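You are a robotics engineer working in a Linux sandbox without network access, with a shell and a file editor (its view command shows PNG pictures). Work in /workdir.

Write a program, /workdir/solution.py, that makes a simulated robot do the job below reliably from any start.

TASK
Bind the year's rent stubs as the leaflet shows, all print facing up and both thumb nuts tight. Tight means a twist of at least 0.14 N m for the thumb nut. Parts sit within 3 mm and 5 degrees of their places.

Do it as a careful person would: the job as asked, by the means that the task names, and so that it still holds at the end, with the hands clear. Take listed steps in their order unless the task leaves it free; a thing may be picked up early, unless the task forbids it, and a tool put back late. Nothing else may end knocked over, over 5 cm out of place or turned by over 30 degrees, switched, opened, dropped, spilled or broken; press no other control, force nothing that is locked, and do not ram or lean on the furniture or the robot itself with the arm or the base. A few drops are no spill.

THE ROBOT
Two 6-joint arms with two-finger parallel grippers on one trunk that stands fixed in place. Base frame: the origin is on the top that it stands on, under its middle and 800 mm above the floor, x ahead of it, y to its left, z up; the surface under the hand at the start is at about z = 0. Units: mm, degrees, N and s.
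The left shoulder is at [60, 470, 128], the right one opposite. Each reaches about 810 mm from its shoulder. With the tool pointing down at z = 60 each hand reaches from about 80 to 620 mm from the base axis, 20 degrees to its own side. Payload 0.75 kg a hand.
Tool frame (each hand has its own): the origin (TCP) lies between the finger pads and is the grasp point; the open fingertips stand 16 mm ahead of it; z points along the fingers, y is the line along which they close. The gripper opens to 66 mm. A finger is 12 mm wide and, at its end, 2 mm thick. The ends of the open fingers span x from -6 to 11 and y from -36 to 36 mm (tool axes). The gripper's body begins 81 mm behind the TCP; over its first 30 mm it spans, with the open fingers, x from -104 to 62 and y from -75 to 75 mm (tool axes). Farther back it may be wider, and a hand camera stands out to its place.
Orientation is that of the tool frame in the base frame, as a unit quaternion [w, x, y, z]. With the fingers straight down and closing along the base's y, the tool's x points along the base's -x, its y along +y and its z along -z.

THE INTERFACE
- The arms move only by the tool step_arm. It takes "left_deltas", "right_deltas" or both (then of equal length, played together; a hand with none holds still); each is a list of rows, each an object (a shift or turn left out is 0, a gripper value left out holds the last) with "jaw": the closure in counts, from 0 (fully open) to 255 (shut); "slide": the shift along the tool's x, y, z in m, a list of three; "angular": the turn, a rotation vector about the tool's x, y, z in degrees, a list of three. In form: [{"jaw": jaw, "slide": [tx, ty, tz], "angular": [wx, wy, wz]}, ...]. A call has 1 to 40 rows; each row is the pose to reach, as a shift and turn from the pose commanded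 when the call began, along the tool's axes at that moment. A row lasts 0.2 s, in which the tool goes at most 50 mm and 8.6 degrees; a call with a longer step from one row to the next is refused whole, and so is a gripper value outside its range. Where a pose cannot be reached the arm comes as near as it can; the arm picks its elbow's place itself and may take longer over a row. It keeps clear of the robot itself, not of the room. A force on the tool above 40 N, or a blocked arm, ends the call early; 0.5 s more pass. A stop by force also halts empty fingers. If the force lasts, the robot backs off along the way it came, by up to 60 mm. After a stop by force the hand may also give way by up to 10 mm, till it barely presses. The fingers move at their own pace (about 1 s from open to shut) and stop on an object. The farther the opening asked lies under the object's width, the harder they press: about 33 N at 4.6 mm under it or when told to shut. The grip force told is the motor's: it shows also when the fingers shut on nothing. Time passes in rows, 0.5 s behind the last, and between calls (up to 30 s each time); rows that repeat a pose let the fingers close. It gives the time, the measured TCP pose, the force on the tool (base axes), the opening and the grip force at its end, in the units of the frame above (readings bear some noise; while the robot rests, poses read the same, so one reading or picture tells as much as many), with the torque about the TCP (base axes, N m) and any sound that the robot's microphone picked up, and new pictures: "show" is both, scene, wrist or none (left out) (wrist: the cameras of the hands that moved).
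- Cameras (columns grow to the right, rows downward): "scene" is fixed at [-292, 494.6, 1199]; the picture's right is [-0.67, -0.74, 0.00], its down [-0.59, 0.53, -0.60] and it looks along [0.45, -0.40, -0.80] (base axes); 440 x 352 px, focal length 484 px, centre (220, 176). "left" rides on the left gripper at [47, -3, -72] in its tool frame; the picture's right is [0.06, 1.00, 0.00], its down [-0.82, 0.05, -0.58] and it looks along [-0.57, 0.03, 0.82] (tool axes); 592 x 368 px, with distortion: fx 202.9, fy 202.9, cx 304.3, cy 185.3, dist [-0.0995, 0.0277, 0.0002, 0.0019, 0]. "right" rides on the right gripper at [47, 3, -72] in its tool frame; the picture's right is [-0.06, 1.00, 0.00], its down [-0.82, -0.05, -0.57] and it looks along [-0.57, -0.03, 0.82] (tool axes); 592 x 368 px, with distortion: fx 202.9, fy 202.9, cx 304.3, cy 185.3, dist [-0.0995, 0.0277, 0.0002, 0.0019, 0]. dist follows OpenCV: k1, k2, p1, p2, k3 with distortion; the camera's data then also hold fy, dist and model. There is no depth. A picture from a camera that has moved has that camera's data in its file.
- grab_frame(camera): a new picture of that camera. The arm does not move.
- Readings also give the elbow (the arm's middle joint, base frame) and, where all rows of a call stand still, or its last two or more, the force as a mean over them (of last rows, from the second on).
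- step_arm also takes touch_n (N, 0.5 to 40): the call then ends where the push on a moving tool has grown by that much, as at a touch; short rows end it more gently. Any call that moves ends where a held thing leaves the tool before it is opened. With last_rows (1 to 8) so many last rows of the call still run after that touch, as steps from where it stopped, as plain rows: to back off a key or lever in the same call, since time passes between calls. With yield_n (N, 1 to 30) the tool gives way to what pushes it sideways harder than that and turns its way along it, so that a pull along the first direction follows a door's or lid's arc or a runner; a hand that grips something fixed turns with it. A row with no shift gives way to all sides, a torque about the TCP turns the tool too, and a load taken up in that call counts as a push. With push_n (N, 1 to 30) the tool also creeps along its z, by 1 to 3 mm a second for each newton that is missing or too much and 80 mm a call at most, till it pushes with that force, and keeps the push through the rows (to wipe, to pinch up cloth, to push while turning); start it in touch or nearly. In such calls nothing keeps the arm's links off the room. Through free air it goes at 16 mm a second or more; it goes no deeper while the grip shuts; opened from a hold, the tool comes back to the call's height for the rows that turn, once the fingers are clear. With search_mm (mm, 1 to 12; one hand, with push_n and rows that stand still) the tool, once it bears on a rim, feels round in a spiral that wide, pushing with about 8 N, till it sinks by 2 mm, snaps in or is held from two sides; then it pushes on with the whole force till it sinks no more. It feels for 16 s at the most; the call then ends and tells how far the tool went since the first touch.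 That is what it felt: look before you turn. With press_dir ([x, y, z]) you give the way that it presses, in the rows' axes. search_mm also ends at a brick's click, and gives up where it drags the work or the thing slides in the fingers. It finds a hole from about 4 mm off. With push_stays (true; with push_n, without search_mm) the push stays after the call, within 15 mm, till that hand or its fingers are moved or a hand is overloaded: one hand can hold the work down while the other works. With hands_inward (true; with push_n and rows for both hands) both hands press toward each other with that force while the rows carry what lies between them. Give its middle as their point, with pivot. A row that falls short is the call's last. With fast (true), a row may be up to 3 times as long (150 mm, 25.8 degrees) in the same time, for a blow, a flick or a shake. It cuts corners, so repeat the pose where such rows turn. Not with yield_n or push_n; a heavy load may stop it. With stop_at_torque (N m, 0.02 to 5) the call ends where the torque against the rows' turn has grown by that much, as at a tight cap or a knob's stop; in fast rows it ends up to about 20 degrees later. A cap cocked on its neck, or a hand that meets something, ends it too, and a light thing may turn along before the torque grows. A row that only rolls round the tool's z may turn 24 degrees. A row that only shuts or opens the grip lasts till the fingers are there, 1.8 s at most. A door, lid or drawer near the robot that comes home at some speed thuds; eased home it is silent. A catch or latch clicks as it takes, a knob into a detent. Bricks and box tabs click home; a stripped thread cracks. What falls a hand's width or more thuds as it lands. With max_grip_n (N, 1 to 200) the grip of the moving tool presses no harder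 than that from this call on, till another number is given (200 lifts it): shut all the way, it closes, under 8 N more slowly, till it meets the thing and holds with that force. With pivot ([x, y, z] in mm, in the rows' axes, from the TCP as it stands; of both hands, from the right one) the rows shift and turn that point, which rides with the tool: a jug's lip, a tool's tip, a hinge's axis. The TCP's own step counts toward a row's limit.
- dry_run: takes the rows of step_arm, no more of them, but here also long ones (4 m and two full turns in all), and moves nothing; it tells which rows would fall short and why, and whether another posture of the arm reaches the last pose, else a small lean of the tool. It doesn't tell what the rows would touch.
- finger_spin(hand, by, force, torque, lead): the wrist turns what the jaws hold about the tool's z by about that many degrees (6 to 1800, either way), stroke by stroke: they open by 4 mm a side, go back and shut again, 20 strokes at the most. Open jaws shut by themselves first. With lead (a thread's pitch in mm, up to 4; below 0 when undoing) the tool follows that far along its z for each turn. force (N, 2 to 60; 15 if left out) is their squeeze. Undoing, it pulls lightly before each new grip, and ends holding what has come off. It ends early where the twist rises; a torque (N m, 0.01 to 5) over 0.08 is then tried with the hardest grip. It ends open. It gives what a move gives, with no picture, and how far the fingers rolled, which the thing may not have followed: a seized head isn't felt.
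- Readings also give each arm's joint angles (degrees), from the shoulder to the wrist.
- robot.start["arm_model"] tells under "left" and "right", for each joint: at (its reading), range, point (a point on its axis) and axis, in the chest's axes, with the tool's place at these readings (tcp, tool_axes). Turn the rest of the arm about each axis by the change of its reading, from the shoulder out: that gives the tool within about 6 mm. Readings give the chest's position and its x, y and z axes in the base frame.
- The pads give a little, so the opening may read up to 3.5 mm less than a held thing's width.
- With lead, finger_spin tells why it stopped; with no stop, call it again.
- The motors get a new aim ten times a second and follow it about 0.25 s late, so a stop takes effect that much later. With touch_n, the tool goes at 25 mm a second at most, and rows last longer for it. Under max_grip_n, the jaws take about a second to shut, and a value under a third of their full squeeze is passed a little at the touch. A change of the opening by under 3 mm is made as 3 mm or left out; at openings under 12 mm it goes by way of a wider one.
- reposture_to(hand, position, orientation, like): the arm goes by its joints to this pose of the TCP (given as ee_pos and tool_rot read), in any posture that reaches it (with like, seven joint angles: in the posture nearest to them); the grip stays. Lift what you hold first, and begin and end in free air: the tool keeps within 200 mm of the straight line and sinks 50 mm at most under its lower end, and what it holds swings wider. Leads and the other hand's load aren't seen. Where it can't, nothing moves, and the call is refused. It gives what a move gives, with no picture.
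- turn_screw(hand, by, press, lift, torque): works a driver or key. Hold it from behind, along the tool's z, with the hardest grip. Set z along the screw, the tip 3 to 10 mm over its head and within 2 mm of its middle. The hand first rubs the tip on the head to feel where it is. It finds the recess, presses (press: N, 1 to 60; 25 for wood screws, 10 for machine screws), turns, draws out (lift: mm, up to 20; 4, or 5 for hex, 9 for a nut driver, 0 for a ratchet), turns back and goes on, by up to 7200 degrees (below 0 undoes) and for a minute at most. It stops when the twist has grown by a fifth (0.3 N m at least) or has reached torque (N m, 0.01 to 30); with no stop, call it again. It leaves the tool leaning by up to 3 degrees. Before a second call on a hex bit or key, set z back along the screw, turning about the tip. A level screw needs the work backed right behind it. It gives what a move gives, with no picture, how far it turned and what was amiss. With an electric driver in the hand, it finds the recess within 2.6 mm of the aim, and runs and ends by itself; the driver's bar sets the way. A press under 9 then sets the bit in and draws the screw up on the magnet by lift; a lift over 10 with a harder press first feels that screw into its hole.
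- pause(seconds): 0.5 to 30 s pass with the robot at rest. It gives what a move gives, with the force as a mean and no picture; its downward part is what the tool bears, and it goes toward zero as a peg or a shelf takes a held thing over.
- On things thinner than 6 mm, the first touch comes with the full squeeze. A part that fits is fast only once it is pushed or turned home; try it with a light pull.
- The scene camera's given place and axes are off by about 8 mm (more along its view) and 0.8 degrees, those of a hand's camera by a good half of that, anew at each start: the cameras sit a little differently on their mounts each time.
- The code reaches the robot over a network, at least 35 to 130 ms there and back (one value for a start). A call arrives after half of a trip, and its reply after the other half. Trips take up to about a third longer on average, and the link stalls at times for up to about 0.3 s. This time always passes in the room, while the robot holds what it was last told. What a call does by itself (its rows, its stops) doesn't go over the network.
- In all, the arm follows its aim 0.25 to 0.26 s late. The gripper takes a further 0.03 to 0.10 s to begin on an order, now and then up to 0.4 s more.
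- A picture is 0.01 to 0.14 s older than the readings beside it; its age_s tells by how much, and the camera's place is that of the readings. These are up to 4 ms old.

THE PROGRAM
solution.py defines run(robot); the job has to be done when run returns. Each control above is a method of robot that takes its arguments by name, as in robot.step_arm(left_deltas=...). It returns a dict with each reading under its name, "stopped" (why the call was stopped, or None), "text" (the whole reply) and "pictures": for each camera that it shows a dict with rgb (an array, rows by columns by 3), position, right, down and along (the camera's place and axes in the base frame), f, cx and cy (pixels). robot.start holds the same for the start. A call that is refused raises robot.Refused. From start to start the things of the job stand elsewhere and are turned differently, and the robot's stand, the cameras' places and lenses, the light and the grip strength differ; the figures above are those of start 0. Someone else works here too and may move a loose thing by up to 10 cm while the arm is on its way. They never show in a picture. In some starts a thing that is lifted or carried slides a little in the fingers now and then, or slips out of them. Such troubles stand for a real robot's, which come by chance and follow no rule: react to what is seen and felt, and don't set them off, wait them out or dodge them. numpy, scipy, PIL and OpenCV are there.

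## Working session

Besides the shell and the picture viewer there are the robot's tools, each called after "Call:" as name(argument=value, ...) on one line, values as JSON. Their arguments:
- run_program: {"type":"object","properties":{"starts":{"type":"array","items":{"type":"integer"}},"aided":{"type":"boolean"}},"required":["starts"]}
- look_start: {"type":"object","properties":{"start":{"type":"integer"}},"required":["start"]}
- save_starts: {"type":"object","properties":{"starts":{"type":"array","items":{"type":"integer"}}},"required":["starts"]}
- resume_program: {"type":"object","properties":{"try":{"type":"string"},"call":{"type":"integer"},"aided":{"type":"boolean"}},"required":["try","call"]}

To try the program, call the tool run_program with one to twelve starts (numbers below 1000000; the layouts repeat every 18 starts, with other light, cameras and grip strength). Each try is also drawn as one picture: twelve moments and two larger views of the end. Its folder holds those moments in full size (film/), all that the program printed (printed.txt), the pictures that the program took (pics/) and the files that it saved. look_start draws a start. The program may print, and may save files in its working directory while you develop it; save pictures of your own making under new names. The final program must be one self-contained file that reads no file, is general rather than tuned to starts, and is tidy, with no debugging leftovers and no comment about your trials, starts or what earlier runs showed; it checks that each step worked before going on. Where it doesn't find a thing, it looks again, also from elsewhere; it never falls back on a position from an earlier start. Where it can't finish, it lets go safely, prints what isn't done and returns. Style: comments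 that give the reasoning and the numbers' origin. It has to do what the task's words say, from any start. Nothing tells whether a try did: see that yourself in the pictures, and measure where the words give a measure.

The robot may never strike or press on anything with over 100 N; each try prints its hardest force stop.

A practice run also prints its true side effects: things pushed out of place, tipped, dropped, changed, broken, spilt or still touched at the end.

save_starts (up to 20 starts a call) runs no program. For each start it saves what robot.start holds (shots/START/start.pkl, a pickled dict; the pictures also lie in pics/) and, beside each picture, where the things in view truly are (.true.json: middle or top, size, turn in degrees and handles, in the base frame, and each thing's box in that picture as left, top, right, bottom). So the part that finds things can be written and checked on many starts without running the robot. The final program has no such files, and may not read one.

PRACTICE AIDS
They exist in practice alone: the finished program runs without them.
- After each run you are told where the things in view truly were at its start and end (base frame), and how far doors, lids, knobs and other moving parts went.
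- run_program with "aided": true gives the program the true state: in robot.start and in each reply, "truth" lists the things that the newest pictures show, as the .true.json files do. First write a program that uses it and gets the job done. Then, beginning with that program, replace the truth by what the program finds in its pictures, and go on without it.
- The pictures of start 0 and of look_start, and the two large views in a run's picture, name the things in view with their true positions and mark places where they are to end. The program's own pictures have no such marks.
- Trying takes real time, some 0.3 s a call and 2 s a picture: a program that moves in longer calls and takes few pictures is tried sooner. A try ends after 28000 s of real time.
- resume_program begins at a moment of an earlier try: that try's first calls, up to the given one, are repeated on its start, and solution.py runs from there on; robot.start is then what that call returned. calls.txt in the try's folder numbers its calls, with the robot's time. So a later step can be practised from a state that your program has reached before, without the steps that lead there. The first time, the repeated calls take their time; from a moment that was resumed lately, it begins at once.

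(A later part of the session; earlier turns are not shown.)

```bash
cd /workdir && cat src/d_vision.py
```

```text
# ------------------------------------------------------------------- seeing

def classify(rgb, light):
    """The colour name of each pixel. Ratios of the channels don't change in shadow.

    Typical (log R/G, log B/G): wood (0.19, -0.27), paper and steel (0.02, -0.04), pink (0.42, 0.07),
    maroon (0.55, 0.04), yellow (0.09, -0.7), brass (0.28, -1.15), green (-0.31, -0.33), blue
    (-0.25, 0.22). The limits lie between them. Maroon is also less than half as bright as pink.
    """
    red, green, blue = np.moveaxis(np.log(rgb + np.float32(2)), -1, 0)
    a, b = red - green, blue - green
    colours = np.full(a.shape, WOOD, np.int8)
    colours[(a - b < 0.21) & (abs(a) < 0.15) & (b < 0.15)] = GREY
    reddish = (a + 0.9 * b > 0.25) & (a > 0.2)
    colours[reddish] = PINK
    colours[reddish & (green - np.log(light) < 3 * (a - 0.49) - 0.55)] = MAROON
    yellowish = (b + 1.3 * a < -0.25) & (b < -0.35) & (a > -0.1)
    colours[yellowish] = YELLOW
    colours[yellowish & (a - 0.2 * b > 0.37)] = BRASS
    colours[(a < -0.12) & (b < -0.12)] = GREEN
    colours[(a < -0.1) & (b > 0.1)] = BLUE
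    return colours


NEAR, WIDE = (7, 4, 2), (14, 7, 4, 2)       # pixels within which a fit seeks edges, round by round


def square(cell, half):
    return np.meshgrid(*[cell * np.arange(-half, half + 1)] * 2)


class View:
    """A hand camera's picture with the place that it was taken from."""

    def __init__(self, arm, shot):
        self.arm, self.q, self.width = arm, arm.q, arm.width
        self.focal = np.array([shot["f"], shot["fy"]])
        self.centre = np.array([shot["cx"], shot["cy"]])
        self.distortion = shot["dist"]
        # The upper third of the picture is free of the fingers and mostly shows wood. In a camera's
        # first picture, from high above the desk, that tells its colour cast.
        wood = shot["rgb"][:len(shot["rgb"]) // 3:4, ::4].reshape(-1, 3) + 2.0
        if arm.balance is None:
            arm.balance = np.exp((0.19, 0, -0.27)) / np.median(wood / wood[:, 1:2], axis=0)
        self.rgb = np.ascontiguousarray((shot["rgb"] * arm.balance).round().clip(0, 255), np.uint8)
        self.light = np.percentile(wood[:, 1], 60)
        self.place()

    def place(self):
        self.tool = self.arm.true_chain(self.q)[0]
        self.camera = self.tool @ self.arm.mount
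        # Each finger is a wedge; these five planes enclose its outline in the pictures.
        wedge = np.array([(0, -1, 0, 0), (0, 1, 0.7, -16), (1, 0.2, 0.36, -16), (-1, 0, 0.15, -7),
                          (0, 0, 1, -FINGERTIP - 2)])
        self.solids = [wedge * (1, s, 1, 1) @ inv(self.tool @ pose((0, s * self.width / 2, 0))) for s in (1, -1)]

    def pixels(self, points):
        ray = carry(inv(self.camera), points)
        depth = np.maximum(ray[..., 2], 1)
        x, y = np.clip(ray[..., 0] / depth, -3, 3), np.clip(ray[..., 1] / depth, -3, 3)
        k1, k2, p1, p2, _ = self.distortion
        r2 = x * x + y * y
        gain = 1 + k1 * r2 + k2 * r2 * r2 + 2 * p1 * y + 2 * p2 * x
        return np.stack([x * gain + p2 * r2, y * gain + p1 * r2], -1) * self.focal + self.centre

    def sees(self, points):
        """Which points lie in the picture with none of the known solids in the way."""
        pixels, eye = self.pixels(points), self.camera[:3, 3]
        seen = ((pixels > 3) & (pixels < np.array(self.rgb.shape[1::-1]) - 4)).all(-1)
        for solid in self.solids:
            slope = (points - eye) @ solid[:, :3].T + 1e-9
            cut = -(solid[:, :3] @ eye + solid[:, 3]) / slope
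            seen &= np.where(slope < 0, cut, 0).max(-1).clip(0) >= np.where(slope > 0, cut, 1).min(-1).clip(None, 1)
        return seen

    def sample(self, pixels):
        grid = pixels.reshape(len(pixels), -1, 2).astype(np.float32)
        values = cv2.remap(self.rgb, grid, None, cv2.INTER_LINEAR, borderMode=cv2.BORDER_REPLICATE)
        return values.reshape(pixels.shape[:-1] + (3,)).astype(np.float32)

    def search(self, thing, around, reach, yaws):
        """The level pose, at the height of around, whose look matches best, and the match (up to 1)."""
        cell = 2.0
        half = int((norm(thing.size[:2]) / 2 + 18) / cell)
        x, y = square(cell, half + int(reach / cell))
        ground = np.stack([x, y, 0 * x], -1) + around
        colours = classify(cv2.GaussianBlur(self.sample(self.pixels(ground)), (3, 3), 0.6), self.light)
        seen = self.sees(ground)
        names = sorted({WOOD, thing.colour} | ({GREY} if thing.labels else set()))
        if thing.round:
            colours[colours == YELLOW] = BRASS
        if thing.labels or thing.side:      # any other colour may be the ground that it lies on
            colours[~np.isin(colours, names)] = WOOD
        signs = np.stack([np.where(colours == name, 1, -1) * seen for name in names], -1).astype(np.float32)
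        x, y = square(cell, half)
        best = (None, -1)
        for yaw in yaws:
            cos, sin = np.cos(np.radians(yaw)), np.sin(np.radians(yaw))
            look = thing.colours_at(cos * x + sin * y, cos * y - sin * x)
            shares = np.stack([(look == name) / (look == name).sum() for name in names], -1)
            # Each colour counts for where it belongs and against where another does.
            weights = (len(names) * shares - shares.sum(-1, keepdims=True)) / (2 * len(names) * (len(names) - 1))
            _, match, _, at = cv2.minMaxLoc(cv2.matchTemplate(signs, weights.astype(np.float32), cv2.TM_CCORR))
            if match > best[1]:
                best = (level(*ground[at[1] + half, at[0] + half], yaw), match)
        return best

    def trace(self, thing, frame, reach):
        """Seeks the thing's edges within reach pixels of where frame puts them.

        Gives the points of the thing that should show, where each was found (NaN if not) and the
        edge's normal in the picture.
        """
        points, normals = thing.edges(carry(inv(frame), self.camera[:3, 3]))
        seen = self.sees(carry(frame, points))
        points, normals = points[seen], normals[seen]
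        if not len(points):
            return points, points[:, :2], points[:, :2]
        at = self.pixels(carry(frame, points))
        along = unit(self.pixels(carry(frame, points + np.cross((0, 0, 0.1), normals))) - at)
        across = along[:, ::-1] * (-1, 1)
        steps = np.arange(-reach - 4, reach + 4.1, 0.5)
        profile = self.sample(at[:, None, None] + steps[:, None, None] * across[:, None, None]
                              + np.arange(-1.5, 2)[:, None] * along[:, None, None]).mean(2)
        inside = np.isin(classify(profile, self.light), thing.hues)
        windows = np.lib.stride_tricks.sliding_window_view(inside, 17, axis=1)
        score = windows[..., 3:8].mean(-1) - windows[..., 9:14].mean(-1) - 0.1 * abs(steps[8:-8]) / reach
        first = score.argmax(1)
        # The blur mixes the two colours in proportion to light, not to pixel values. The outer
        # colour's own direction is left out, so that a shadow on it doesn't shift the edge.
        light = (profile[np.arange(len(at))[:, None], first[:, None] + np.arange(17)] / 255) ** 2.2
        inner, outer = light[:, 1:4].mean(1), unit(light[:, -4:-1].mean(1))
        key = inner - outer * (inner * outer).sum(1, keepdims=True)
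        share = (light[:, 3:-3] * key[:, None]).sum(2) / ((inner * key).sum(1, keepdims=True) + 1e-9)
        offset = steps[first + 8] + (share.clip(-0.2, 1.2).sum(1) - 5.5) / 2
        offset[score.max(1) < 0.6] = np.nan
        return points, at + offset[:, None] * across, across

    def fit(self, thing, guess, spread, reaches=NEAR):
        """The pose near guess that puts the thing's edges on the picture's, and the share of them found.

        spread is how far guess may be off: mm along, and degrees about, the thing's own axes.
        """
        change, spread, share = np.zeros(6), np.array(spread, float), 0
        for reach in reaches:
            points, found, across = self.trace(thing, guess @ pose(change[:3], change[3:]), reach)
            good = np.isfinite(found[:, 0])
            if good.sum() < 10:
                return guess, 0

            def misses(c):
                at = self.pixels(carry(guess @ pose(c[:3], c[3:]), points[good]))
                return ((at - found[good]) * across[good]).sum(1)
            for _ in range(4):
                miss = misses(change)
                slopes = np.transpose([(misses(change + d) - miss) / 0.01 for d in 0.01 * np.eye(6)])
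                weighted = slopes.T / (1 + (miss / (0.3 * reach)) ** 2)
                change = change - np.linalg.solve(weighted @ slopes + np.diag(spread ** -2),
                                                  weighted @ miss + change / spread ** 2)
            share = (abs(misses(change)) < 1).sum() / len(points)
        return guess @ pose(change[:3], change[3:]), share

    def tip(self, around, reach):
        """Where a post's tip shows in the level plane through around, and how clearly (up to 1)."""
        cell, half, eye = 0.25, 44, self.camera[:3, 3]
        x, y = square(cell, half + int(reach / cell))
        plane = np.stack([x, y, 0 * x], -1) + around
        red, green, blue = np.moveaxis(np.log(self.sample(self.pixels(plane)) + 2), -1, 0)
        grey = (1 - np.hypot(red - green, blue - green) / 0.4).clip(0, 0.85) * self.sees(plane)
        # Seen from the eye, the thread's cross-sections cover a row of discs in that plane.
        depths = np.arange(12)[:, None, None]
        shrink = depths / (eye[2] - around[2] + depths)
        x, y = square(cell, half)
        away = (np.hypot(x - shrink * (eye - around)[0], y - shrink * (eye - around)[1])
                - (1 - shrink) * np.minimum(1.5 + depths, 2.5))
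        rim = away.min(0) * np.exp(-away.min(0) ** 2 / 2) * (away.argmin(0) < len(depths) - 1)
        weights = rim.clip(None, 0) / rim.clip(None, 0).sum() - rim.clip(0) / rim.clip(0).sum()
        _, contrast, _, at = cv2.minMaxLoc(cv2.matchTemplate(grey, weights.astype(np.float32), cv2.TM_CCORR))
        found = plane[at[1] + half, at[0] + half]
        # Where a finger cuts the post off, it would seem to end there.
        return found, contrast * self.sees(found + np.array([(3, 0, 0), (-3, 0, 0), (0, 3, 0), (0, -3, 0)])).all()

    def posts(self, frame, reach):
        """The binder's pose by its two tips; None unless both show clearly."""
        tips, contrasts = zip(*[self.tip(tip, reach) for tip in carry(frame, TIPS)])
        # The farther tip is seen at a slant that blurs where it ends, so it only gives the direction.
        near, line = norm(tips - self.camera[:3, 3], axis=1).argmin(), tips[1] - tips[0]
        found = level(*tips[near], np.degrees(np.arctan2(line[1], line[0]))) @ pose(-TIPS[near])
        return found if min(contrasts) > 0.12 and -7 < norm(line) - 2 * POST_X < 3 else None

    def patch(self, frame, rect):
        """x, y and colour of the points of a rectangle in that frame, as far as they show."""
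        x, y = np.mgrid[rect[0]:rect[1]:1.5, rect[2]:rect[3]:1.5]
        points = carry(frame, np.stack([x, y, 0 * x], -1))
        seen = self.sees(points)
        return x[seen], y[seen], classify(self.sample(self.pixels(points)), self.light)[seen]

    def likeness(self, thing, frame):
        """How much of the thing's colour, or of its labels if that is less, shows where frame puts it."""
        x, y, colours = self.patch(frame, np.add(thing.outline, (3, -3, 3, -3)))
        coloured, shows = thing.colours_at(x, y) == thing.colour, np.isin(colours, thing.hues)
        return min([hits.mean() for hits in (shows[coloured], ~shows[~coloured]) if len(hits) > 30], default=0)

    def right_way_round(self, card, frame):
        """frame, or frame turned end for end: whichever puts the tab where the card's own colour shows."""
        def colour(at, rect):
            points = carry(at, [(x, y, 0) for x in np.linspace(rect[0] + 3, rect[1] - 3, 6)
                                for y in np.linspace(rect[2] + 3, rect[3] - 3, 6)])
            return np.log(np.median(self.sample(self.pixels(points)), axis=0) + 2)
        return min((frame, frame @ HALF_TURN), key=lambda at: norm(colour(at, card.tab) - colour(at, card.outline)))

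    def clutter(self, frame, x, y, length, width):
        """The share of a place in that frame that isn't bare wood."""
        _, _, colours = self.patch(frame, (x - length / 2, x + length / 2, y - width / 2, y + width / 2))
        return (colours != WOOD).sum() / max(len(colours), 1)


def calibrate(arms, sightings):
    """Finds the arms' faults and the things' places that explain all sightings together.

    A sighting is a view, a thing, points of that thing and the pixels where they showed.
    """
    things = list(dict.fromkeys(thing for _, thing, _, _ in sightings))
    views = list(dict.fromkeys(view for view, _, _, _ in sightings))
    count = len(arms) * len(FAULT_SPREAD)

    def misses(values):
        for arm, faults in zip(arms, values[:count].reshape(len(arms), -1)):
            arm.faults = faults * FAULT_SPREAD
        for thing, (x, y, yaw) in zip(things, values[count:].reshape(-1, 3)):
            thing.pose = level(x, y, thing.top, yaw)
        for view in views:
            view.place()
        errors = np.concatenate([(view.pixels(carry(thing.pose, points)) - pixels).ravel()
                                 for view, thing, points, pixels in sightings]) / 0.5
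        # Beyond a pixel an error counts ever less: the thing may have been moved meanwhile.
        return np.r_[errors / (1 + errors ** 2 / 4) ** 0.3, values[:count]]

    start = np.r_[np.concatenate([arm.faults / FAULT_SPREAD for arm in arms]),
                  np.ravel([(*thing.pose[:2, 3], yaw_of(thing.pose)) for thing in things])]
    return np.median(abs(misses(least_squares(misses, start, x_scale="jac", ftol=1e-3, max_nfev=25).x))) * 0.5
```

```bash
cd /workdir && sed -n 1,420p src/e_job.py
```

```text
# ------------------------------------------------------------------ the job

BINDER_X = 205.0        # where both arms reach the posts with ease
TIP_HEIGHT = 11.5       # fingertips in a grasp: midway between a board and the cards on its rails
STROKE = 330.0          # of the wrist on a nut, within its range of 350
TIGHT = 0.18            # N m: the 0.14 asked for, and three times what the mean of two readings errs by
STIFFNESS = 0.0016      # N m by which a nut's twist grows, at most, for each degree on the stack

# Points on the bulky parts of a hand, in the tool frame: the rail that the fingers run on, the
# housing opposite the camera, and the wrist.
HAND = np.array([(x, y, z) for x in (-21, 21) for y in np.linspace(-75, 75, 7) for z in (-79, -89, -99)]
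                + [(x, y, z) for x in (-104, -70, -30, 30) for y in (-30, 30) for z in range(-96, -200, -12)])


class Job:
    def __init__(self, robot):
        self.arms = []
        self.arms += [Arm(robot, name, self.arms) for name in ("left", "right")]
        self.back = Thing("binder back", MAROON, (150, 68, 6), 6.0, 0)
        self.parts = leaflet_order()
        self.bar, *self.nuts = self.parts[-3:]
        self.stack = [self.back]
        self.riser = []         # its solids
        self.vacated = []       # (size, pose) of the parts that have been taken
        self.misses = []        # the grasps that have failed since one held
        self.corrections = {}   # to the binder's pose as each lookout shows it

    @property
    def height(self):
        """Of the stack, without the nuts."""
        return sum(part.size[2] for part in self.stack if not part.round)

    @property
    def face(self):
        """The binder as it looks from above: the uppermost sheet, and the bar on it if that is there."""
        sheet = [part for part in self.stack if part.seat == (0, 0)][-1]
        bar = [np.add(self.bar.outline, (0, 0, POST_Y, POST_Y))] * (self.bar in self.stack)
        return replace(sheet, size=(*sheet.size[:2], min(self.height, 34)), side=0, top=self.height,
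                       labels=(*sheet.labels, *bar),
                       pose=nudged(self.back.pose, (0, 0, self.height - self.back.top)))

    def seat(self, part):
        """The pose of a part on the stack, or where it goes next; of a nut, before it is screwed down."""
        below = self.stack[:self.stack.index(part)] if part in self.stack else self.stack
        under = POST_LENGTH - NUT_SLIDE if part.round else sum(other.size[2] for other in below) - self.back.top
        return self.back.pose @ pose((*part.seat, under + part.size[2]))

    def bulk(self, above):
        """The stack with its tabs as a solid, 3 mm wider all round and up to so far above its top."""
        return box(self.back.pose, (-63, -29, -20), (72, 29, self.height - self.back.top + above))

    def look(self, arm):
        view = arm.look()
        if arm.held:
            view.solids.append(arm.held.solid(view.tool @ arm.grip, 1.5))
        return view

    def park(self, arm):
        arm.travel(level(220, 300 * arm.side, 180, -90 * arm.side) @ DOWN)

    # ---- finding out where everything is

    def sight(self, view, things):
        """Sightings of the things' corners; a thing seen for the first time gets its pose."""
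        sightings = []
        for thing in things:
            if thing.pose is None and thing.side != -view.arm.side:
                guess, match = view.search(thing, (300, 260 * thing.side, thing.top), 190, thing.yaws)
            elif thing.pose is not None and view.sees(carry(thing.pose, thing.corners())).sum() >= 3:
                guess, match = view.search(thing, thing.pose[:3, 3], 60, yaw_of(thing.pose) + np.arange(-16, 17, 4))
            else:
                continue
            if match < (0.7 if thing.pose is None else 0.55):
                continue
            frame, share = view.fit(thing, guess, (5, 5, 8, 3, 3, 4))
            points = thing.corners()[view.sees(carry(frame, thing.corners()))]
            if share > 0.6 and len(points) >= 3:
                sightings.append((view, thing, points, view.pixels(carry(frame, points))))
                if thing.pose is None:
                    thing.pose = guess
        return sightings

    def survey(self):
        """Looks at the parts from many sides, which shows where they lie and how the arms err."""
        marks = [self.back] + self.parts[:-3]
        views, ahead = [], []
        for arm in self.arms:
            arm.travel(level(260, 260 * arm.side, 260, 0) @ DOWN, opening=OPENING)
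        for arm in self.arms:
            s = arm.side

            def visit(x, y, z, yaw, tilt=(0, 0, 0)):
                arm.move(nudged(level(x, y, z, yaw) @ DOWN, turn=tilt))
                views.append(arm.look())
                self.sight(views[-1], [thing for thing in marks if thing.pose is None])
            visit(210, 190 * s, 250, 0)
            visit(335, 200 * s, 250, 0)
            visit(330, 110 * s, 290, 0, (0, -42, 0))
            ahead.append(views[-1])
            x, y = np.mean([t.pose[:2, 3] for t in marks if t.side == s and t.pose is not None], axis=0)
            visit(x - 10, y + 50 * s, 170, 0, (25 * s, 0, 0))
            visit(x - 10, y - 50 * s, 170, 0, (-25 * s, 0, 0))
            visit(x - 30, y - 50 * s, 170, 80 * s)
            visit(x - 60, y, 90, 0)
            visit(x - 30, y + 50 * s, 150, -90 * s)
            visit(x - 50, y - 20 * s, 130, -90 * s, (40 * s, 0, 0))
            visit(220, 20 * s, 170, -90 * s)
            self.park(arm)
        for _ in range(2):
            calibrate(self.arms, [one for view in views for one in self.sight(view, marks)])
        self.find_riser(ahead)

    def find_riser(self, views):
        """The riser's top overhangs the desk just where a hand's rail is in a grasp."""
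        foot = LeafletFoot("leaflet", GREY, (420, 8, 0), 135.0, 0)
        for view in views:
            view.place()
        at, match = max((view.search(foot, (500, 30, foot.top), 120, np.arange(-112, -65, 1.5)) for view in views),
                        key=lambda found: found[1])
        if match < 0.4:
            raise Stuck("the riser with the leaflet wasn't found")
        # The riser is 500 wide and its planks 12 thick; it begins 32 before the leaflet. 5 mm are added.
        self.riser = [box(at, (-255, -37, -15), (255, 190, 5))]
        self.riser += [box(at, (x - 11, -37, -135), (x + 11, 190, 0)) for x in (-244, 244)]

    def clear(self, tool, lift=60):
        """Whether a hand stays off the riser at this pose, and on its way straight up from it."""
        return not any(meet(carry(tool, HAND) + (0, 0, z), self.riser) for z in np.arange(0, lift + 1, 10))

    def off_binder(self, tool, opening):
        """Whether the fingers stay off the binder; the rest of a hand is always above it."""
        fingers = [(x * (9 + 0.3 * up), side * (opening / 2 + out * (3 + 0.37 * up)), FINGERTIP - up)
                   for up in range(0, 80, 6) for x in (-1, 0, 1) for side in (-1, 1) for out in (0, 1)]
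        # Fingertips may come down on the stack beside something that lies there, so its top is left out.
        posts = [box(self.back.pose, tip - (8, 8, POST_LENGTH), tip + (8, 8, 5)) for tip in TIPS]
        return not meet(carry(tool, fingers), posts + [self.bulk(-6)])

    def find(self, arm, thing):
        """Seeks a thing from high above: where it was last seen, then, if in doubt, from other places."""
        spots = [(x, y * arm.side) for x, y in ((210, 200), (320, 200), (250, 40), (260, 340), (140, 160))]
        if thing.pose is not None:
            aside = (30, 190 * arm.side) if arm.held else (-20, 0)      # what is held hides what is below
            spots.insert(0, (thing.pose[:2, 3] + aside).clip((140, -400), (330, 400)))
        least = 0.4 if thing.labels else 0.55
        best, thing.pose = least, None
        for x, y in spots:
            above = level(x, y, 220, 0) @ DOWN
            if best > least + 0.15 or arm.room(above) < 0:
                continue
            arm.travel(above, opening=None if arm.held else OPENING)
            view, found = self.look(arm), []
            if thing.side:      # a part may have fallen on the binder, or look like one that is bound already
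                view.solids += [part.solid(self.seat(part), 2) for part in self.stack if part.hues == thing.hues]
                found.append(view.search(thing, self.face.pose[:3, 3] + (0, 0, thing.size[2]), 70, thing.yaws))
                found = [one for one in found if view.likeness(thing, one[0]) > 0.8]
                view.solids.append(self.bulk(2))
            found.append(view.search(thing, (x + 20, y, thing.top), 200, thing.yaws))
            if view.likeness(thing, found[-1][0]) < 0.5:
                found.pop()
            for guess, match in found:
                if match > best:
                    best, thing.pose = match, guess
        if thing.pose is None:
            raise Stuck(f"the {thing.name} wasn't found")

    def spot(self, view, thing):
        """Measures a loose thing anew, if it shows near where it was."""
        x, y, z = thing.pose[:3, 3]
        yaws = thing.yaws[abs(wrapped(2 * (thing.yaws - yaw_of(thing.pose)))) < (181 if thing.round else 30)]
        # It lies as it was laid out or, after a fall, askew on the desk, on a board or on other parts.
        if thing.round:
            ways = [(thing.top, 0.05, 0.3), (z, 10, 0.3)]
        else:
            ways = [(thing.top, 3, 0.3)] + [(top, 10, 10) for top in (z, *thing.size[2] + np.array([0, 10, 20, 32]))]
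        fits = []
        for top, rise, tilt in ways:
            guess, match = view.search(thing, (x, y, top), 16 if thing.round else 40, yaws)
            if match > 0.4:
                fits.append(view.fit(thing, guess, (3, 3, rise, tilt, tilt, 3), WIDE if tilt > 1 else NEAR))
                if fits[-1][1] > 0.9:
                    break
        frame, share = max(fits, key=lambda fit: fit[1], default=(None, 0))
        if share > 0.5:
            thing.pose = view.right_way_round(thing, frame) if thing.tab else frame
        return share > 0.5

    # ---- the binder back

    def working_place(self):
        """Midway between the boards, lying as the parts do."""
        edges, yaws = [], []
        for side in (1, -1):
            parts = [part for part in self.parts if part.side == side and part.pose is not None]
            yaws.append(np.median([yaw_of(part.pose) % 180 - 180 for part in parts]))
            along = level(0, 0, 0, yaws[-1])[:3, 0]
            end = side * max((side * carry(part.pose, part.corners()) @ along).max() for part in parts)
            edges.append((end - BINDER_X * along[0]) / along[1])
        return level(BINDER_X, np.clip(np.mean(edges), -45, 45), self.back.top, np.mean(yaws))

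    def inspect_back(self, arm):
        """Measures the bare back and tells from its posts which way round it lies."""
        back = self.back
        for _ in range(3):
            x, y = back.pose[:2, 3]
            arm.travel(level(min(x - 15, 300), y, 170, 0) @ DOWN, opening=OPENING)
            view = self.look(arm)
            if self.spot(view, back):
                back.pose = max((level(*back.pose[:2, 3], back.top, yaw_of(back.pose) + turn) for turn in (0, 180)),
                                key=lambda frame: sum(view.tip(tip, 3)[1] for tip in carry(frame, TIPS)))
                return
            self.find(arm, back)
        raise Stuck("the binder back couldn't be measured")

    def bring_back(self):
        """Carries the back by a post to where both arms can work on it."""
        back, place = self.back, self.working_place()
        if back.pose is None:
            self.find(self.arms[0], back)
        arm = self.arms[int(back.pose[1, 3] < 0)]
        for _ in range(6):
            self.inspect_back(arm)
            way = gap(back.pose, place)
            if norm(way[:2]) < 20 and abs(way[5]) < 12:
                return self.park(arm)
            plans = []
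            for turn in (way[5], way[5] / 2):
                route = [level(*(back.pose[:2, 3] + share * way[:2]), 0, yaw_of(back.pose) + share * turn)
                         for share in np.linspace(0, 1, 6)]
                for x in (-POST_X, POST_X):
                    for yaw in range(0, 360, 30):
                        tools = [frame @ level(x, POST_Y, 38, yaw) @ DOWN for frame in route]
                        if all(self.clear(tool) for tool in tools):
                            plans.append((min(arm.room(tool) for tool in tools), tools, route[-1]))
                # Poses 36 degrees apart at most: 20 to spare at each means the roll never meets its end.
                plans = [plan for plan in plans if plan[0] > 20]
                if plans:
                    break
            else:
                raise Stuck("the binder back is out of reach")
            _, tools, end = max(plans, key=lambda plan: plan[0])
            arm.travel(tools[0], opening=40)
            arm.settle(tools[0], 2, 2)
            arm.shut(40)
            if 2 < arm.width < 7:
                arm.move(*[nudged(tool, (0, 0, 14)) for tool in tools], tools[-1], pace=22)
                back.pose = nudged(end, (0, 0, back.top))
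            arm.open(40)
        raise Stuck("the binder back couldn't be brought within reach of both hands")

    # ---- taking a thing

    def grasps(self, arm, thing, lean=0, along=0, turn=0):
        """The free tool poses with the fingertips on either side of a thing, the best first.

        The best puts the camera at the end that will point to the arm's own side on the binder.
        """
        depth = TIP_HEIGHT - thing.top + 3 * abs(np.sin(np.radians(lean)))
        grasps = [thing.pose @ level(along, 0, depth, turn + yaw + 90 - 90 * arm.side) @ DOWN
                  @ pose(turn=(0, lean, 0)) @ pose((0, 0, -FINGERTIP)) for yaw in (0, 180)]
        return [grasp for grasp in grasps if self.clear(grasp, 10 if lean else 60) and arm.room(grasp) > 3]

    def pinch(self, arm, thing, grasp):
        """Lowers the open fingers round the thing and shuts them; the opening tells if they have it."""
        self.misses.append(grasp)
        up, depth = thing.pose[:3, 2], thing.top - TIP_HEIGHT
        above = nudged(grasp, (depth + 5) * up)
        arm.open(thing.size[1] + 10)
        arrived = arm.move(nudged(above, max(0, gap(above, arm.tool)[:3] @ up) * up), above, pace=15)
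        if not arrived or gap(above, arm.tool)[2] > 4 or arm.push > 10:
            return False                               # a finger stands on something
        arm.settle(above, 2, 1.5, tries=2)
        if not arm.move(grasp, pace=6) or (short := gap(grasp, arm.tool)[2]) > depth + 1.5:
            return False
        if short > 3:                                  # fingertips on the ground have to slide on it
            arm.move(nudged(grasp, (0, 0, short - 2)))
        arm.shut(12 if thing.size[2] < 3 else 20, thing.size[1] - 7)    # cards get no more than they need
        if arm.has(thing):
            self.misses.clear()
        else:
            arm.open(thing.size[1] + 10)
        return arm.has(thing)

    def shift(self, arm, thing, grasp, way):
        """Lays a thing a little way off without turning it."""
        if self.pinch(arm, thing, grasp):
            arm.move(nudged(grasp, (0, 0, 6)), nudged(grasp, way + (0, 0, 6)), nudged(grasp, way), pace=12)
            arm.open(thing.size[1] + 14)
            thing.pose, grasp = nudged(thing.pose, way), nudged(grasp, way)
        return grasp

    def draw_out(self, arm, thing):
        """Fetches a thing from beside the riser and lays it where its like has lain.

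        The hand leans so far that its rail passes under the riser's top.
        """
        def leaning():
            for lean in (50, 45, 55, 40, 60, 35):
                for grasp in self.grasps(arm, thing, lean):
                    if arm.side * grasp[1, 2] > 0:
                        return grasp
            raise Stuck(f"the {thing.name} is out of reach")
        grasp = leaning()
        others = [part.pose[:3, 3] for part in self.parts if part not in self.stack and part.pose is not None]
        ways = [frame[:3, 3] - thing.pose[:3, 3] for size, frame in self.vacated
                if size == thing.size and min(norm(frame[:3, 3] - other) for other in others) > 65]
        # Failing that, 12 mm nearer: a card still lies well on its 40 mm rails.
        way = min((way for way in ways if way[0] < -50), key=norm, default=np.array([-12, 0, 0])) * (1, 1, 0)
        over = np.array([0, 0, thing.top - TIP_HEIGHT + 5])
        front = nudged(grasp, over + (-80, way[1], 0))
        arm.travel(nudged(front, (0, 0, 12)), opening=OPENING)
        arm.settle(front, 3, 1.5)
        arm.move(nudged(grasp, over), pace=15)
        if self.spot(self.look(arm), thing):
            grasp = self.shift(arm, thing, leaning(), way)
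        else:
            thing.pose = None
        arm.move(nudged(grasp, over), front, pace=15)

    def push_along(self, arm, thing, view):
        """Pushes a thing lengthwise with shut fingers, so that one end stands out beyond its neighbour."""
        def hindrance(place):
            x, y = place
            return (3 * view.clutter(thing.pose, x, y, 14, 10)
                    + view.clutter(thing.pose, -1.2 * x, 0, 40, thing.size[1] + 26))
        behind, aside = thing.size[0] / 2 + 13, thing.size[1] / 4
        for x, y in sorted(((x, y) for y in (0, -aside, aside) for x in (-behind, behind)), key=hindrance):
            for grasp in self.grasps(arm, thing, along=x):
                start, way = nudged(grasp, y * thing.pose[:3, 1]), -42 * np.sign(x) * thing.pose[:3, 0] * (1, 1, 0)
                if all(self.off_binder(tool, 0) and self.clear(tool) for tool in (start, nudged(start, way))):
                    arm.travel(nudged(start, (0, 0, 20)), opening=0)
                    arm.settle(nudged(start, (0, 0, 18)), 1.5, 3)
                    arm.move(start, nudged(start, way), nudged(start, 0.9 * way + (0, 0, 25)), pace=8)
                    thing.pose = nudged(thing.pose, 0.8 * way)
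                    return

    def hover(self, thing, grasp):
        """Where to measure a thing from: 45 mm up it shows whole. A nut's size tells its height only from right above."""
        near, far = (grasp @ pose((-38 if thing.round else 8, 0, -up)) for up in (45, 90))
        return near if self.off_binder(near, OPENING) else far

    def way_for(self, thing, view, grasp, lean, along):
        """Which way to shift a thing if that grasp is too far out, or leans, and so won't do for carrying it."""
        if abs(along) < 20:         # a hand leans away from what is in its way
            return -30 * unit(grasp[:3, 2] * (1, 1, 0)) * bool(lean)
        room = [view.clutter(thing.pose, 0, side * (thing.size[1] / 2 + 12), 100, 14) for side in (-1, 1)]
        if min(room) < 0.1 < max(room) and thing.lies_level:        # off its one neighbour
            return 11 * np.sign(room[0] - room[1]) * thing.pose[:3, 1] * (1, 1, 0)
        return along * thing.pose[:3, 0] * (1, 1, 0)        # its middle to where the fingers have found room

    def choose(self, arm, thing, view, shifts):
        """The grasp that promises most, with its way_for: central, upright, new, and over bare wood."""
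        places = ([(0, turn) for turn in (0, -30, 30, -60, 60, 90)] if thing.round
                  else [(along, 0) for along in (0, -12, 12, -24, 24, -38, 38, -50, 50)])
        # What shows beside a thing that lies askew or high may be under it, and then does no harm.
        dread = 2 if thing.lies_level else 0.8
        best, width = (np.inf, None, None), thing.size[1]
        for (along, turn), lean in product(places, (0, -10, 10, -20, 20, -35, 35)):
            cost = (1 + shifts / 2) * norm((along, 2 * lean, turn / 3)) / 120
            for grasp in self.grasps(arm, thing, lean, along, turn) if cost < best[0] else ():
                frame = thing.pose @ level(0, 0, 0, turn)
                middle = carry(inv(frame) @ grasp, (0, 0, FINGERTIP - 10))[0]       # of the fingers' last 20 mm
                crowd = max(view.clutter(frame, middle, side * (width / 2 + 9.5), 28 + 2 * abs(middle - along), 9)
                            for side in (-1, 1))
                choice = (cost + min(4 * crowd, dread), grasp, self.way_for(thing, view, grasp, lean, along))
                free = all(self.off_binder(tool, width + 10) and self.clear(tool, 10)
                           for tool in (grasp, nudged(grasp, choice[2])))
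                stale = any(norm(gap(tool, miss)) < 9 for tool in (grasp, grasp @ HALF_TURN) for miss in self.misses)
                if choice[0] < best[0] and free and not stale:
                    best = choice
                    tr('CHOICE', along, turn, lean, round(crowd, 2), round(choice[0], 2), choice[2])
        return best[1:]

    def take(self, arm, thing):
        """Picks a thing up from wherever it lies now."""
        shifts = 0
        for _ in range(20):
            if thing.pose is None:
                self.find(arm, thing)
            aimed = self.grasps(arm, thing)
            if not aimed:
                self.draw_out(arm, thing)
                continue
            arm.travel(self.hover(thing, aimed[0]), opening=OPENING)
            view = arm.look()
            if not self.spot(view, thing):
                self.find(arm, thing)
                continue
            if not any(norm(gap(aimed[0], grasp)) < 12 for grasp in self.grasps(arm, thing)):
                continue        # it is measured best from right above
            grasp, way = self.choose(arm, thing, view, shifts)
            if grasp is None or len(self.misses) > 3:
                self.push_along(arm, thing, view)
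                self.misses.clear()
            elif way.any():
                self.shift(arm, thing, grasp, way)
                shifts += 1
            elif self.pinch(arm, thing, grasp):
                if thing.round:
                    thing.pose = level(*thing.pose[:3, 3], yaw_of(grasp @ DOWN))
                self.vacated.append((thing.size, thing.pose))
                arm.held, arm.grip = thing, inv(arm.tool) @ thing.pose
                arm.grip[1, 3] = 0                          # the fingers centre it
                arm.move(nudged(grasp, (0, 0, 30)), pace=15)
                self.regard(arm)
                return
        raise Stuck(f"the {thing.name} couldn't be picked up")

    def regard(self, arm):
        """Measures how the thing sits in the fingers, where it may have slid, and gives the view."""
        view, spread = arm.look(), (3, 3, 0.05, 1, 1, 1) if arm.held.round else (3, 1, 2, 2, 4, 2)
        # A wide search would rather take the edge of a like colour behind, so a narrow one vies with it.
        frame, share = max((view.fit(arm.held, view.tool @ arm.grip, spread, reaches) for reaches in ((3, 2), WIDE)),
                           key=lambda fit: fit[1])
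        if share > 0.4:
            arm.grip = inv(view.tool) @ frame
        view.solids.append(arm.held.solid(view.tool @ arm.grip, 1.5))
        return view

    def put_back(self, arm):
```

```bash
cd /workdir && sed -n 421,900p src/e_job.py
```

```text
        """Lays what the fingers hold where it was taken from."""
        grasp = arm.held.pose @ inv(arm.grip)
        arm.travel(nudged(grasp, (0, 0, 25)))
        arm.move(nudged(grasp, (0, 0, 2)), pace=8)
        arm.open()

    # ---- putting it over the posts

    def find_binder(self, arm):
        face, before = self.face, yaw_of(self.back.pose)
        self.find(arm, face)
        self.back.pose = level(*face.pose[:2, 3], self.back.top, before + wrapped(2 * (yaw_of(face.pose) - before)) / 2)

    def by_bar(self, view):
        """The binder's pose by the clamp bar, against which the tips don't stand out; None if it doesn't show."""
        face = self.face
        guess, match = view.search(face, face.pose[:3, 3], 36, yaw_of(face.pose) + np.arange(-30, 31, 3))
        view.solids += [nut.solid(guess @ pose((*nut.seat, 16)), 5) for nut in self.nuts if nut in self.stack]
        frame, share = view.fit(self.bar, guess @ pose((0, POST_Y, 0)), (4, 4, 0.05, 0.1, 0.1, 3), (10, 5, 2))
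        if match > 0.25 and share > 0.4:
            return frame @ pose((0, -POST_Y, self.back.top - self.height))

    def binder_in(self, view, reach):
        return self.by_bar(view) if self.bar in self.stack else view.posts(self.back.pose, reach)

    def overhead(self, end):
        """The tool above the binder, with its camera over the post at that end."""
        return self.back.pose @ level(0, POST_Y, POST_LENGTH + 40, 90 + 90 * end) @ DOWN

    def over_tips(self, arm, height):
        """The tool when the held part's holes are so far above the posts' tips."""
        return self.back.pose @ pose((*arm.held.seat, POST_LENGTH + arm.held.size[2] + height)) @ inv(arm.grip)

    def lookout(self, arm, end):
        """The tool swung aside about the post under its camera: then no part that it holds hides a tip."""
        swung = self.back.pose @ level(end * POST_X, POST_Y, POST_LENGTH + 38, end * 58)
        return swung @ level(-52 * end, -54, 0, 90 + 90 * end) @ DOWN

    def sight_in(self, arm, end):
        """Learns how far the lookout misplaces the posts, by seeing them from where the hand threads."""
        for _ in range(3):
            arm.travel(self.back.pose @ level(0, 0, POST_LENGTH + 26, 90 + 90 * end) @ DOWN, opening=OPENING)
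            view = self.look(arm)
            if self.stack == [self.back]:
                frame, share = view.fit(self.back, self.back.pose, (4, 4, 3, 0.1, 0.1, 3))
                if share > 0.7:
                    arm.faults[FOOT[2]] += self.back.top - frame[2, 3]
                    view.place()
            true = view.posts(self.back.pose, 7)
            if true is not None:
                self.back.pose = true
                arm.move(self.lookout(arm, end))
                seeming = self.look(arm).posts(true, 5)
                if seeming is not None:
                    self.corrections[arm.name, end] = inv(seeming) @ true
                    return
            self.find_binder(arm)
        raise Stuck("the posts weren't found")

    def engage(self, arm):
        """Lowers the holes onto the tips in two short steps, since a miss pushes the part out of the grip."""
        arm.move(self.over_tips(arm, 14), self.over_tips(arm, 5), pace=20)
        arm.settle(self.over_tips(arm, 4), 0.9, 2)
        for depth in (4, 8):
            arm.move(self.over_tips(arm, -depth), pace=2)
            view = self.regard(arm)
            sunk = POST_LENGTH - carry(inv(self.back.pose) @ view.tool @ arm.grip, arm.held.holes)[:, 2].max()
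            tr('SUNK', arm.held.name, round(sunk, 1))
            if sunk > 4:
                return True
            if sunk < 0.7:
                break
        arm.move(self.over_tips(arm, 8), pace=4)
        return False

    def thread(self, arm, part):
        """Puts the held part over the posts and onto the stack. False if the holes won't find the tips."""
        end = np.sign(arm.grip[0, 0])
        key = (arm.name, part.name if part.round else end)
        # Hole and chamfer allow 1.7 mm; after two misses the tries go round that far from the aim.
        for x, y in ((0, 0), (0, 0), (1, 0), (-1, 0), (0, 1), (0, -1), (1, 1), (-1, -1), (1, -1), (-1, 1)):
            arm.travel(self.overhead(end) if part.round else self.lookout(arm, end))
            frame = self.binder_in(self.regard(arm), 9)
            if frame is None:
                self.find_binder(arm)
                continue
            correction = self.corrections.get(key, np.eye(4)) @ pose((1.2 * x, 1.2 * y, 0))
            self.back.pose = frame @ correction
            if self.engage(arm):
                self.corrections[key] = correction
                if not part.round:
                    # Fingertips that stand out below a part must not touch the stack, or they drag it as they open.
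                    below = max(0, FINGERTIP + 2 - arm.grip[2, 3] - part.size[2])
                    arm.move(self.over_tips(arm, min(self.height - self.back.top - POST_LENGTH + below + 1.5, -6)), pace=6)
                arm.open(part.size[1] + 8)
                arm.move(arm.rise(TRAVEL_HEIGHT), pace=20)
                return True
        return False

    def confirm(self, arm, part):
        """Counts a part to the stack if it shows there, print up; from the other end too, in case it glares."""
        self.stack.append(part)
        for end in (-arm.side, arm.side):
            arm.travel(self.overhead(end), opening=OPENING)
            view, like = arm.look(), 0
            for again in (False, True):     # the binder may have shifted as the part went down
                if again and (frame := self.binder_in(view, 16)) is not None:
                    self.back.pose = frame
                    view.place()
                seat = self.seat(part)
                like = max(view.likeness(part, seat @ pose((x, y, 0))) for x, y in product(range(-4, 5, 2), repeat=2))
                tr('INPLACE', part.name, round(like, 2))
                if like > 0.75:
                    part.pose = seat
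                    return True
        self.stack.pop()
        return False

    def add(self, part):
        arm = self.arms[int(part.side < 0)]
        for _ in range(10):
            try:
                self.take(arm, part)
                if self.thread(arm, part):
                    part.pose = self.face.pose
                else:
                    self.put_back(arm)
            except Dropped:
                part.pose = arm.tool @ arm.grip
                arm.open(part.size[1] + 8)
            # What slips out right over the posts may well end up on them.
            if norm(gap(part.pose, self.back.pose)[:2]) < 50 and self.confirm(arm, part):
                return self.park(arm)
            self.find(arm, part)
        raise Stuck(f"the {part.name} wouldn't go over the posts")

    # ---- the nuts

    def locate(self, arm):
        """Measures the closed binder anew with that arm's camera."""
        for _ in range(3):
            arm.travel(self.overhead(-arm.side), opening=OPENING)
            frame = self.by_bar(arm.look())
            if frame is not None:
                self.back.pose = frame
                return
            self.find_binder(arm)
        raise Stuck("the clamp bar wasn't found on the binder")

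    def approach(self, arm, nut):
        self.locate(arm)
        nut.pose = self.back.pose @ pose((*nut.seat, nut.pose[2, 3] - self.back.top))
        arm.move(nudged(arm.tool, (*gap(arm.tool, nut.pose)[:2], 0)), opening=40)

    def grip_nut(self, arm, nut):
        """Winds the wrist back above a nut and shuts the fingers hard on its upper two thirds."""
        above = nudged(arm.tool, (0, 0, nut.pose[2, 3] + FINGERTIP + 5 - arm.tool[2, 3]))
        arm.roll(arm.joints_for(above, arm.q), -STROKE / 2)
        frame, share = arm.look().fit(nut, nut.pose, (3, 3, 0.05, 0.1, 0.1, 0.1), WIDE)
        if share > 0.4:
            nut.pose = frame
        arm.settle(level(*nut.pose[:3, 3] + (0, 0, 7), yaw_of(arm.tool @ DOWN)) @ DOWN, 1.2, 1.5, tries=3)
        arm.held, arm.grip = nut, inv(arm.tool) @ nut.pose
        arm.shut(200)

    def stroke(self, arm, nut, twists):
        """Turns a nut as far as the wrist goes, and adds to twists what it took. True once it is tight.

        The strain eases within a second of each step, so a reading tells a little less than it was.
        """
        self.grip_nut(arm, nut)
        centre, wrist, tight = arm.q, -STROKE / 2, False
        while wrist < STROKE / 2 - 20 and not tight:
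            wrist = min(wrist + np.clip((TIGHT - max(twists[-3:])) / STIFFNESS, 20, STROKE / 3), STROKE / 2)
            arm.roll(centre, wrist)
            if len(arm.idle) < 12:      # for five strokes the nut runs free: only the wrist's friction shows
                arm.idle.append(arm.twist)
            twists.append(arm.twist - min(np.mean(arm.idle), 0.15))
            tight = sum(sorted(twists[1:])[-2:]) > 2 * TIGHT
        top = nut.pose[2, 3] - PITCH * (wrist + STROKE / 2) / 360
        nut.pose = level(*arm.tool[:2, 3], max(top, self.height + nut.size[2] - 0.5), 0)
        arm.open(40)
        return tight

    def hold_down(self, arm):
        """Presses shut fingers on the back's ledge, leaning out over its corner, away from the other hand."""
        end = -arm.side
        for _ in range(3):
            self.locate(arm)
            touch = self.back.pose @ pose((68 * end, 22, 2.5), (-25, 25 * end, 0)) @ level(0, 0, FINGERTIP, 90) @ DOWN
            near, away = touch @ pose((0, 0, -6)), touch @ pose((0, 0, -120))
            arm.travel(away, opening=0)
            arm.move(near, pace=20)
            arm.settle(near, 1.5, 2)
            arm.move(touch, nudged(touch, (0, 0, -6)), pace=3)     # the arm springs by about 2 N a mm
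            if arm.push > 6 and abs(gap(touch, arm.tool)[2]) < 4:
                return near, away
            arm.move(near, away, pace=20)
        raise Stuck("the binder couldn't be held down")

    def tighten(self, nut, expected):
        """Screws a nut tight while the other hand keeps the binder from turning along.

        expected is the twist that it may have already.
        """
        arm, helper = self.arms if nut.seat[0] < 0 else self.arms[::-1]
        twists, tight = [expected], False
        for _ in range(4):
            way_out = self.hold_down(helper)
            try:
                self.approach(arm, nut)
                tight = any(self.stroke(arm, nut, twists) for _ in range(10))       # the thread asks for seven
            except Dropped:
                arm.open(40)
            finally:
                self.park(arm)
                helper.move(*way_out, pace=20)
                self.park(helper)
            if tight:
                return
        raise Stuck(f"the {nut.name} doesn't come tight")

    def work(self):
        self.survey()
        self.bring_back()
        for arm in self.arms:
            self.sight_in(arm, -arm.side)
            self.park(arm)
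        for part in self.parts:
            self.add(part)
        for nut in self.nuts:
            self.tighten(nut, 0)
        self.tighten(self.nuts[0], TIGHT)       # the second nut squeezes the stack, which eases the first

    def give_up(self):
        """Lays down what is held and takes the hands clear."""
        for arm in self.arms:
            with suppress(Dropped):
                if arm.held:
                    self.put_back(arm)
            arm.open(max(arm.width, 40))
            self.park(arm)


def run(robot):
    job = Job(robot)
    try:
        job.work()
        print("The stubs are bound and both thumb nuts are tight.")
    except (Stuck, robot.Refused) as reason:
        left = [part.name for part in job.parts if part not in job.stack]
        print(f"Stopped: {reason}. Not done: {', '.join(left + ['tightening the thumb nuts'])}.")
        job.give_up()
```

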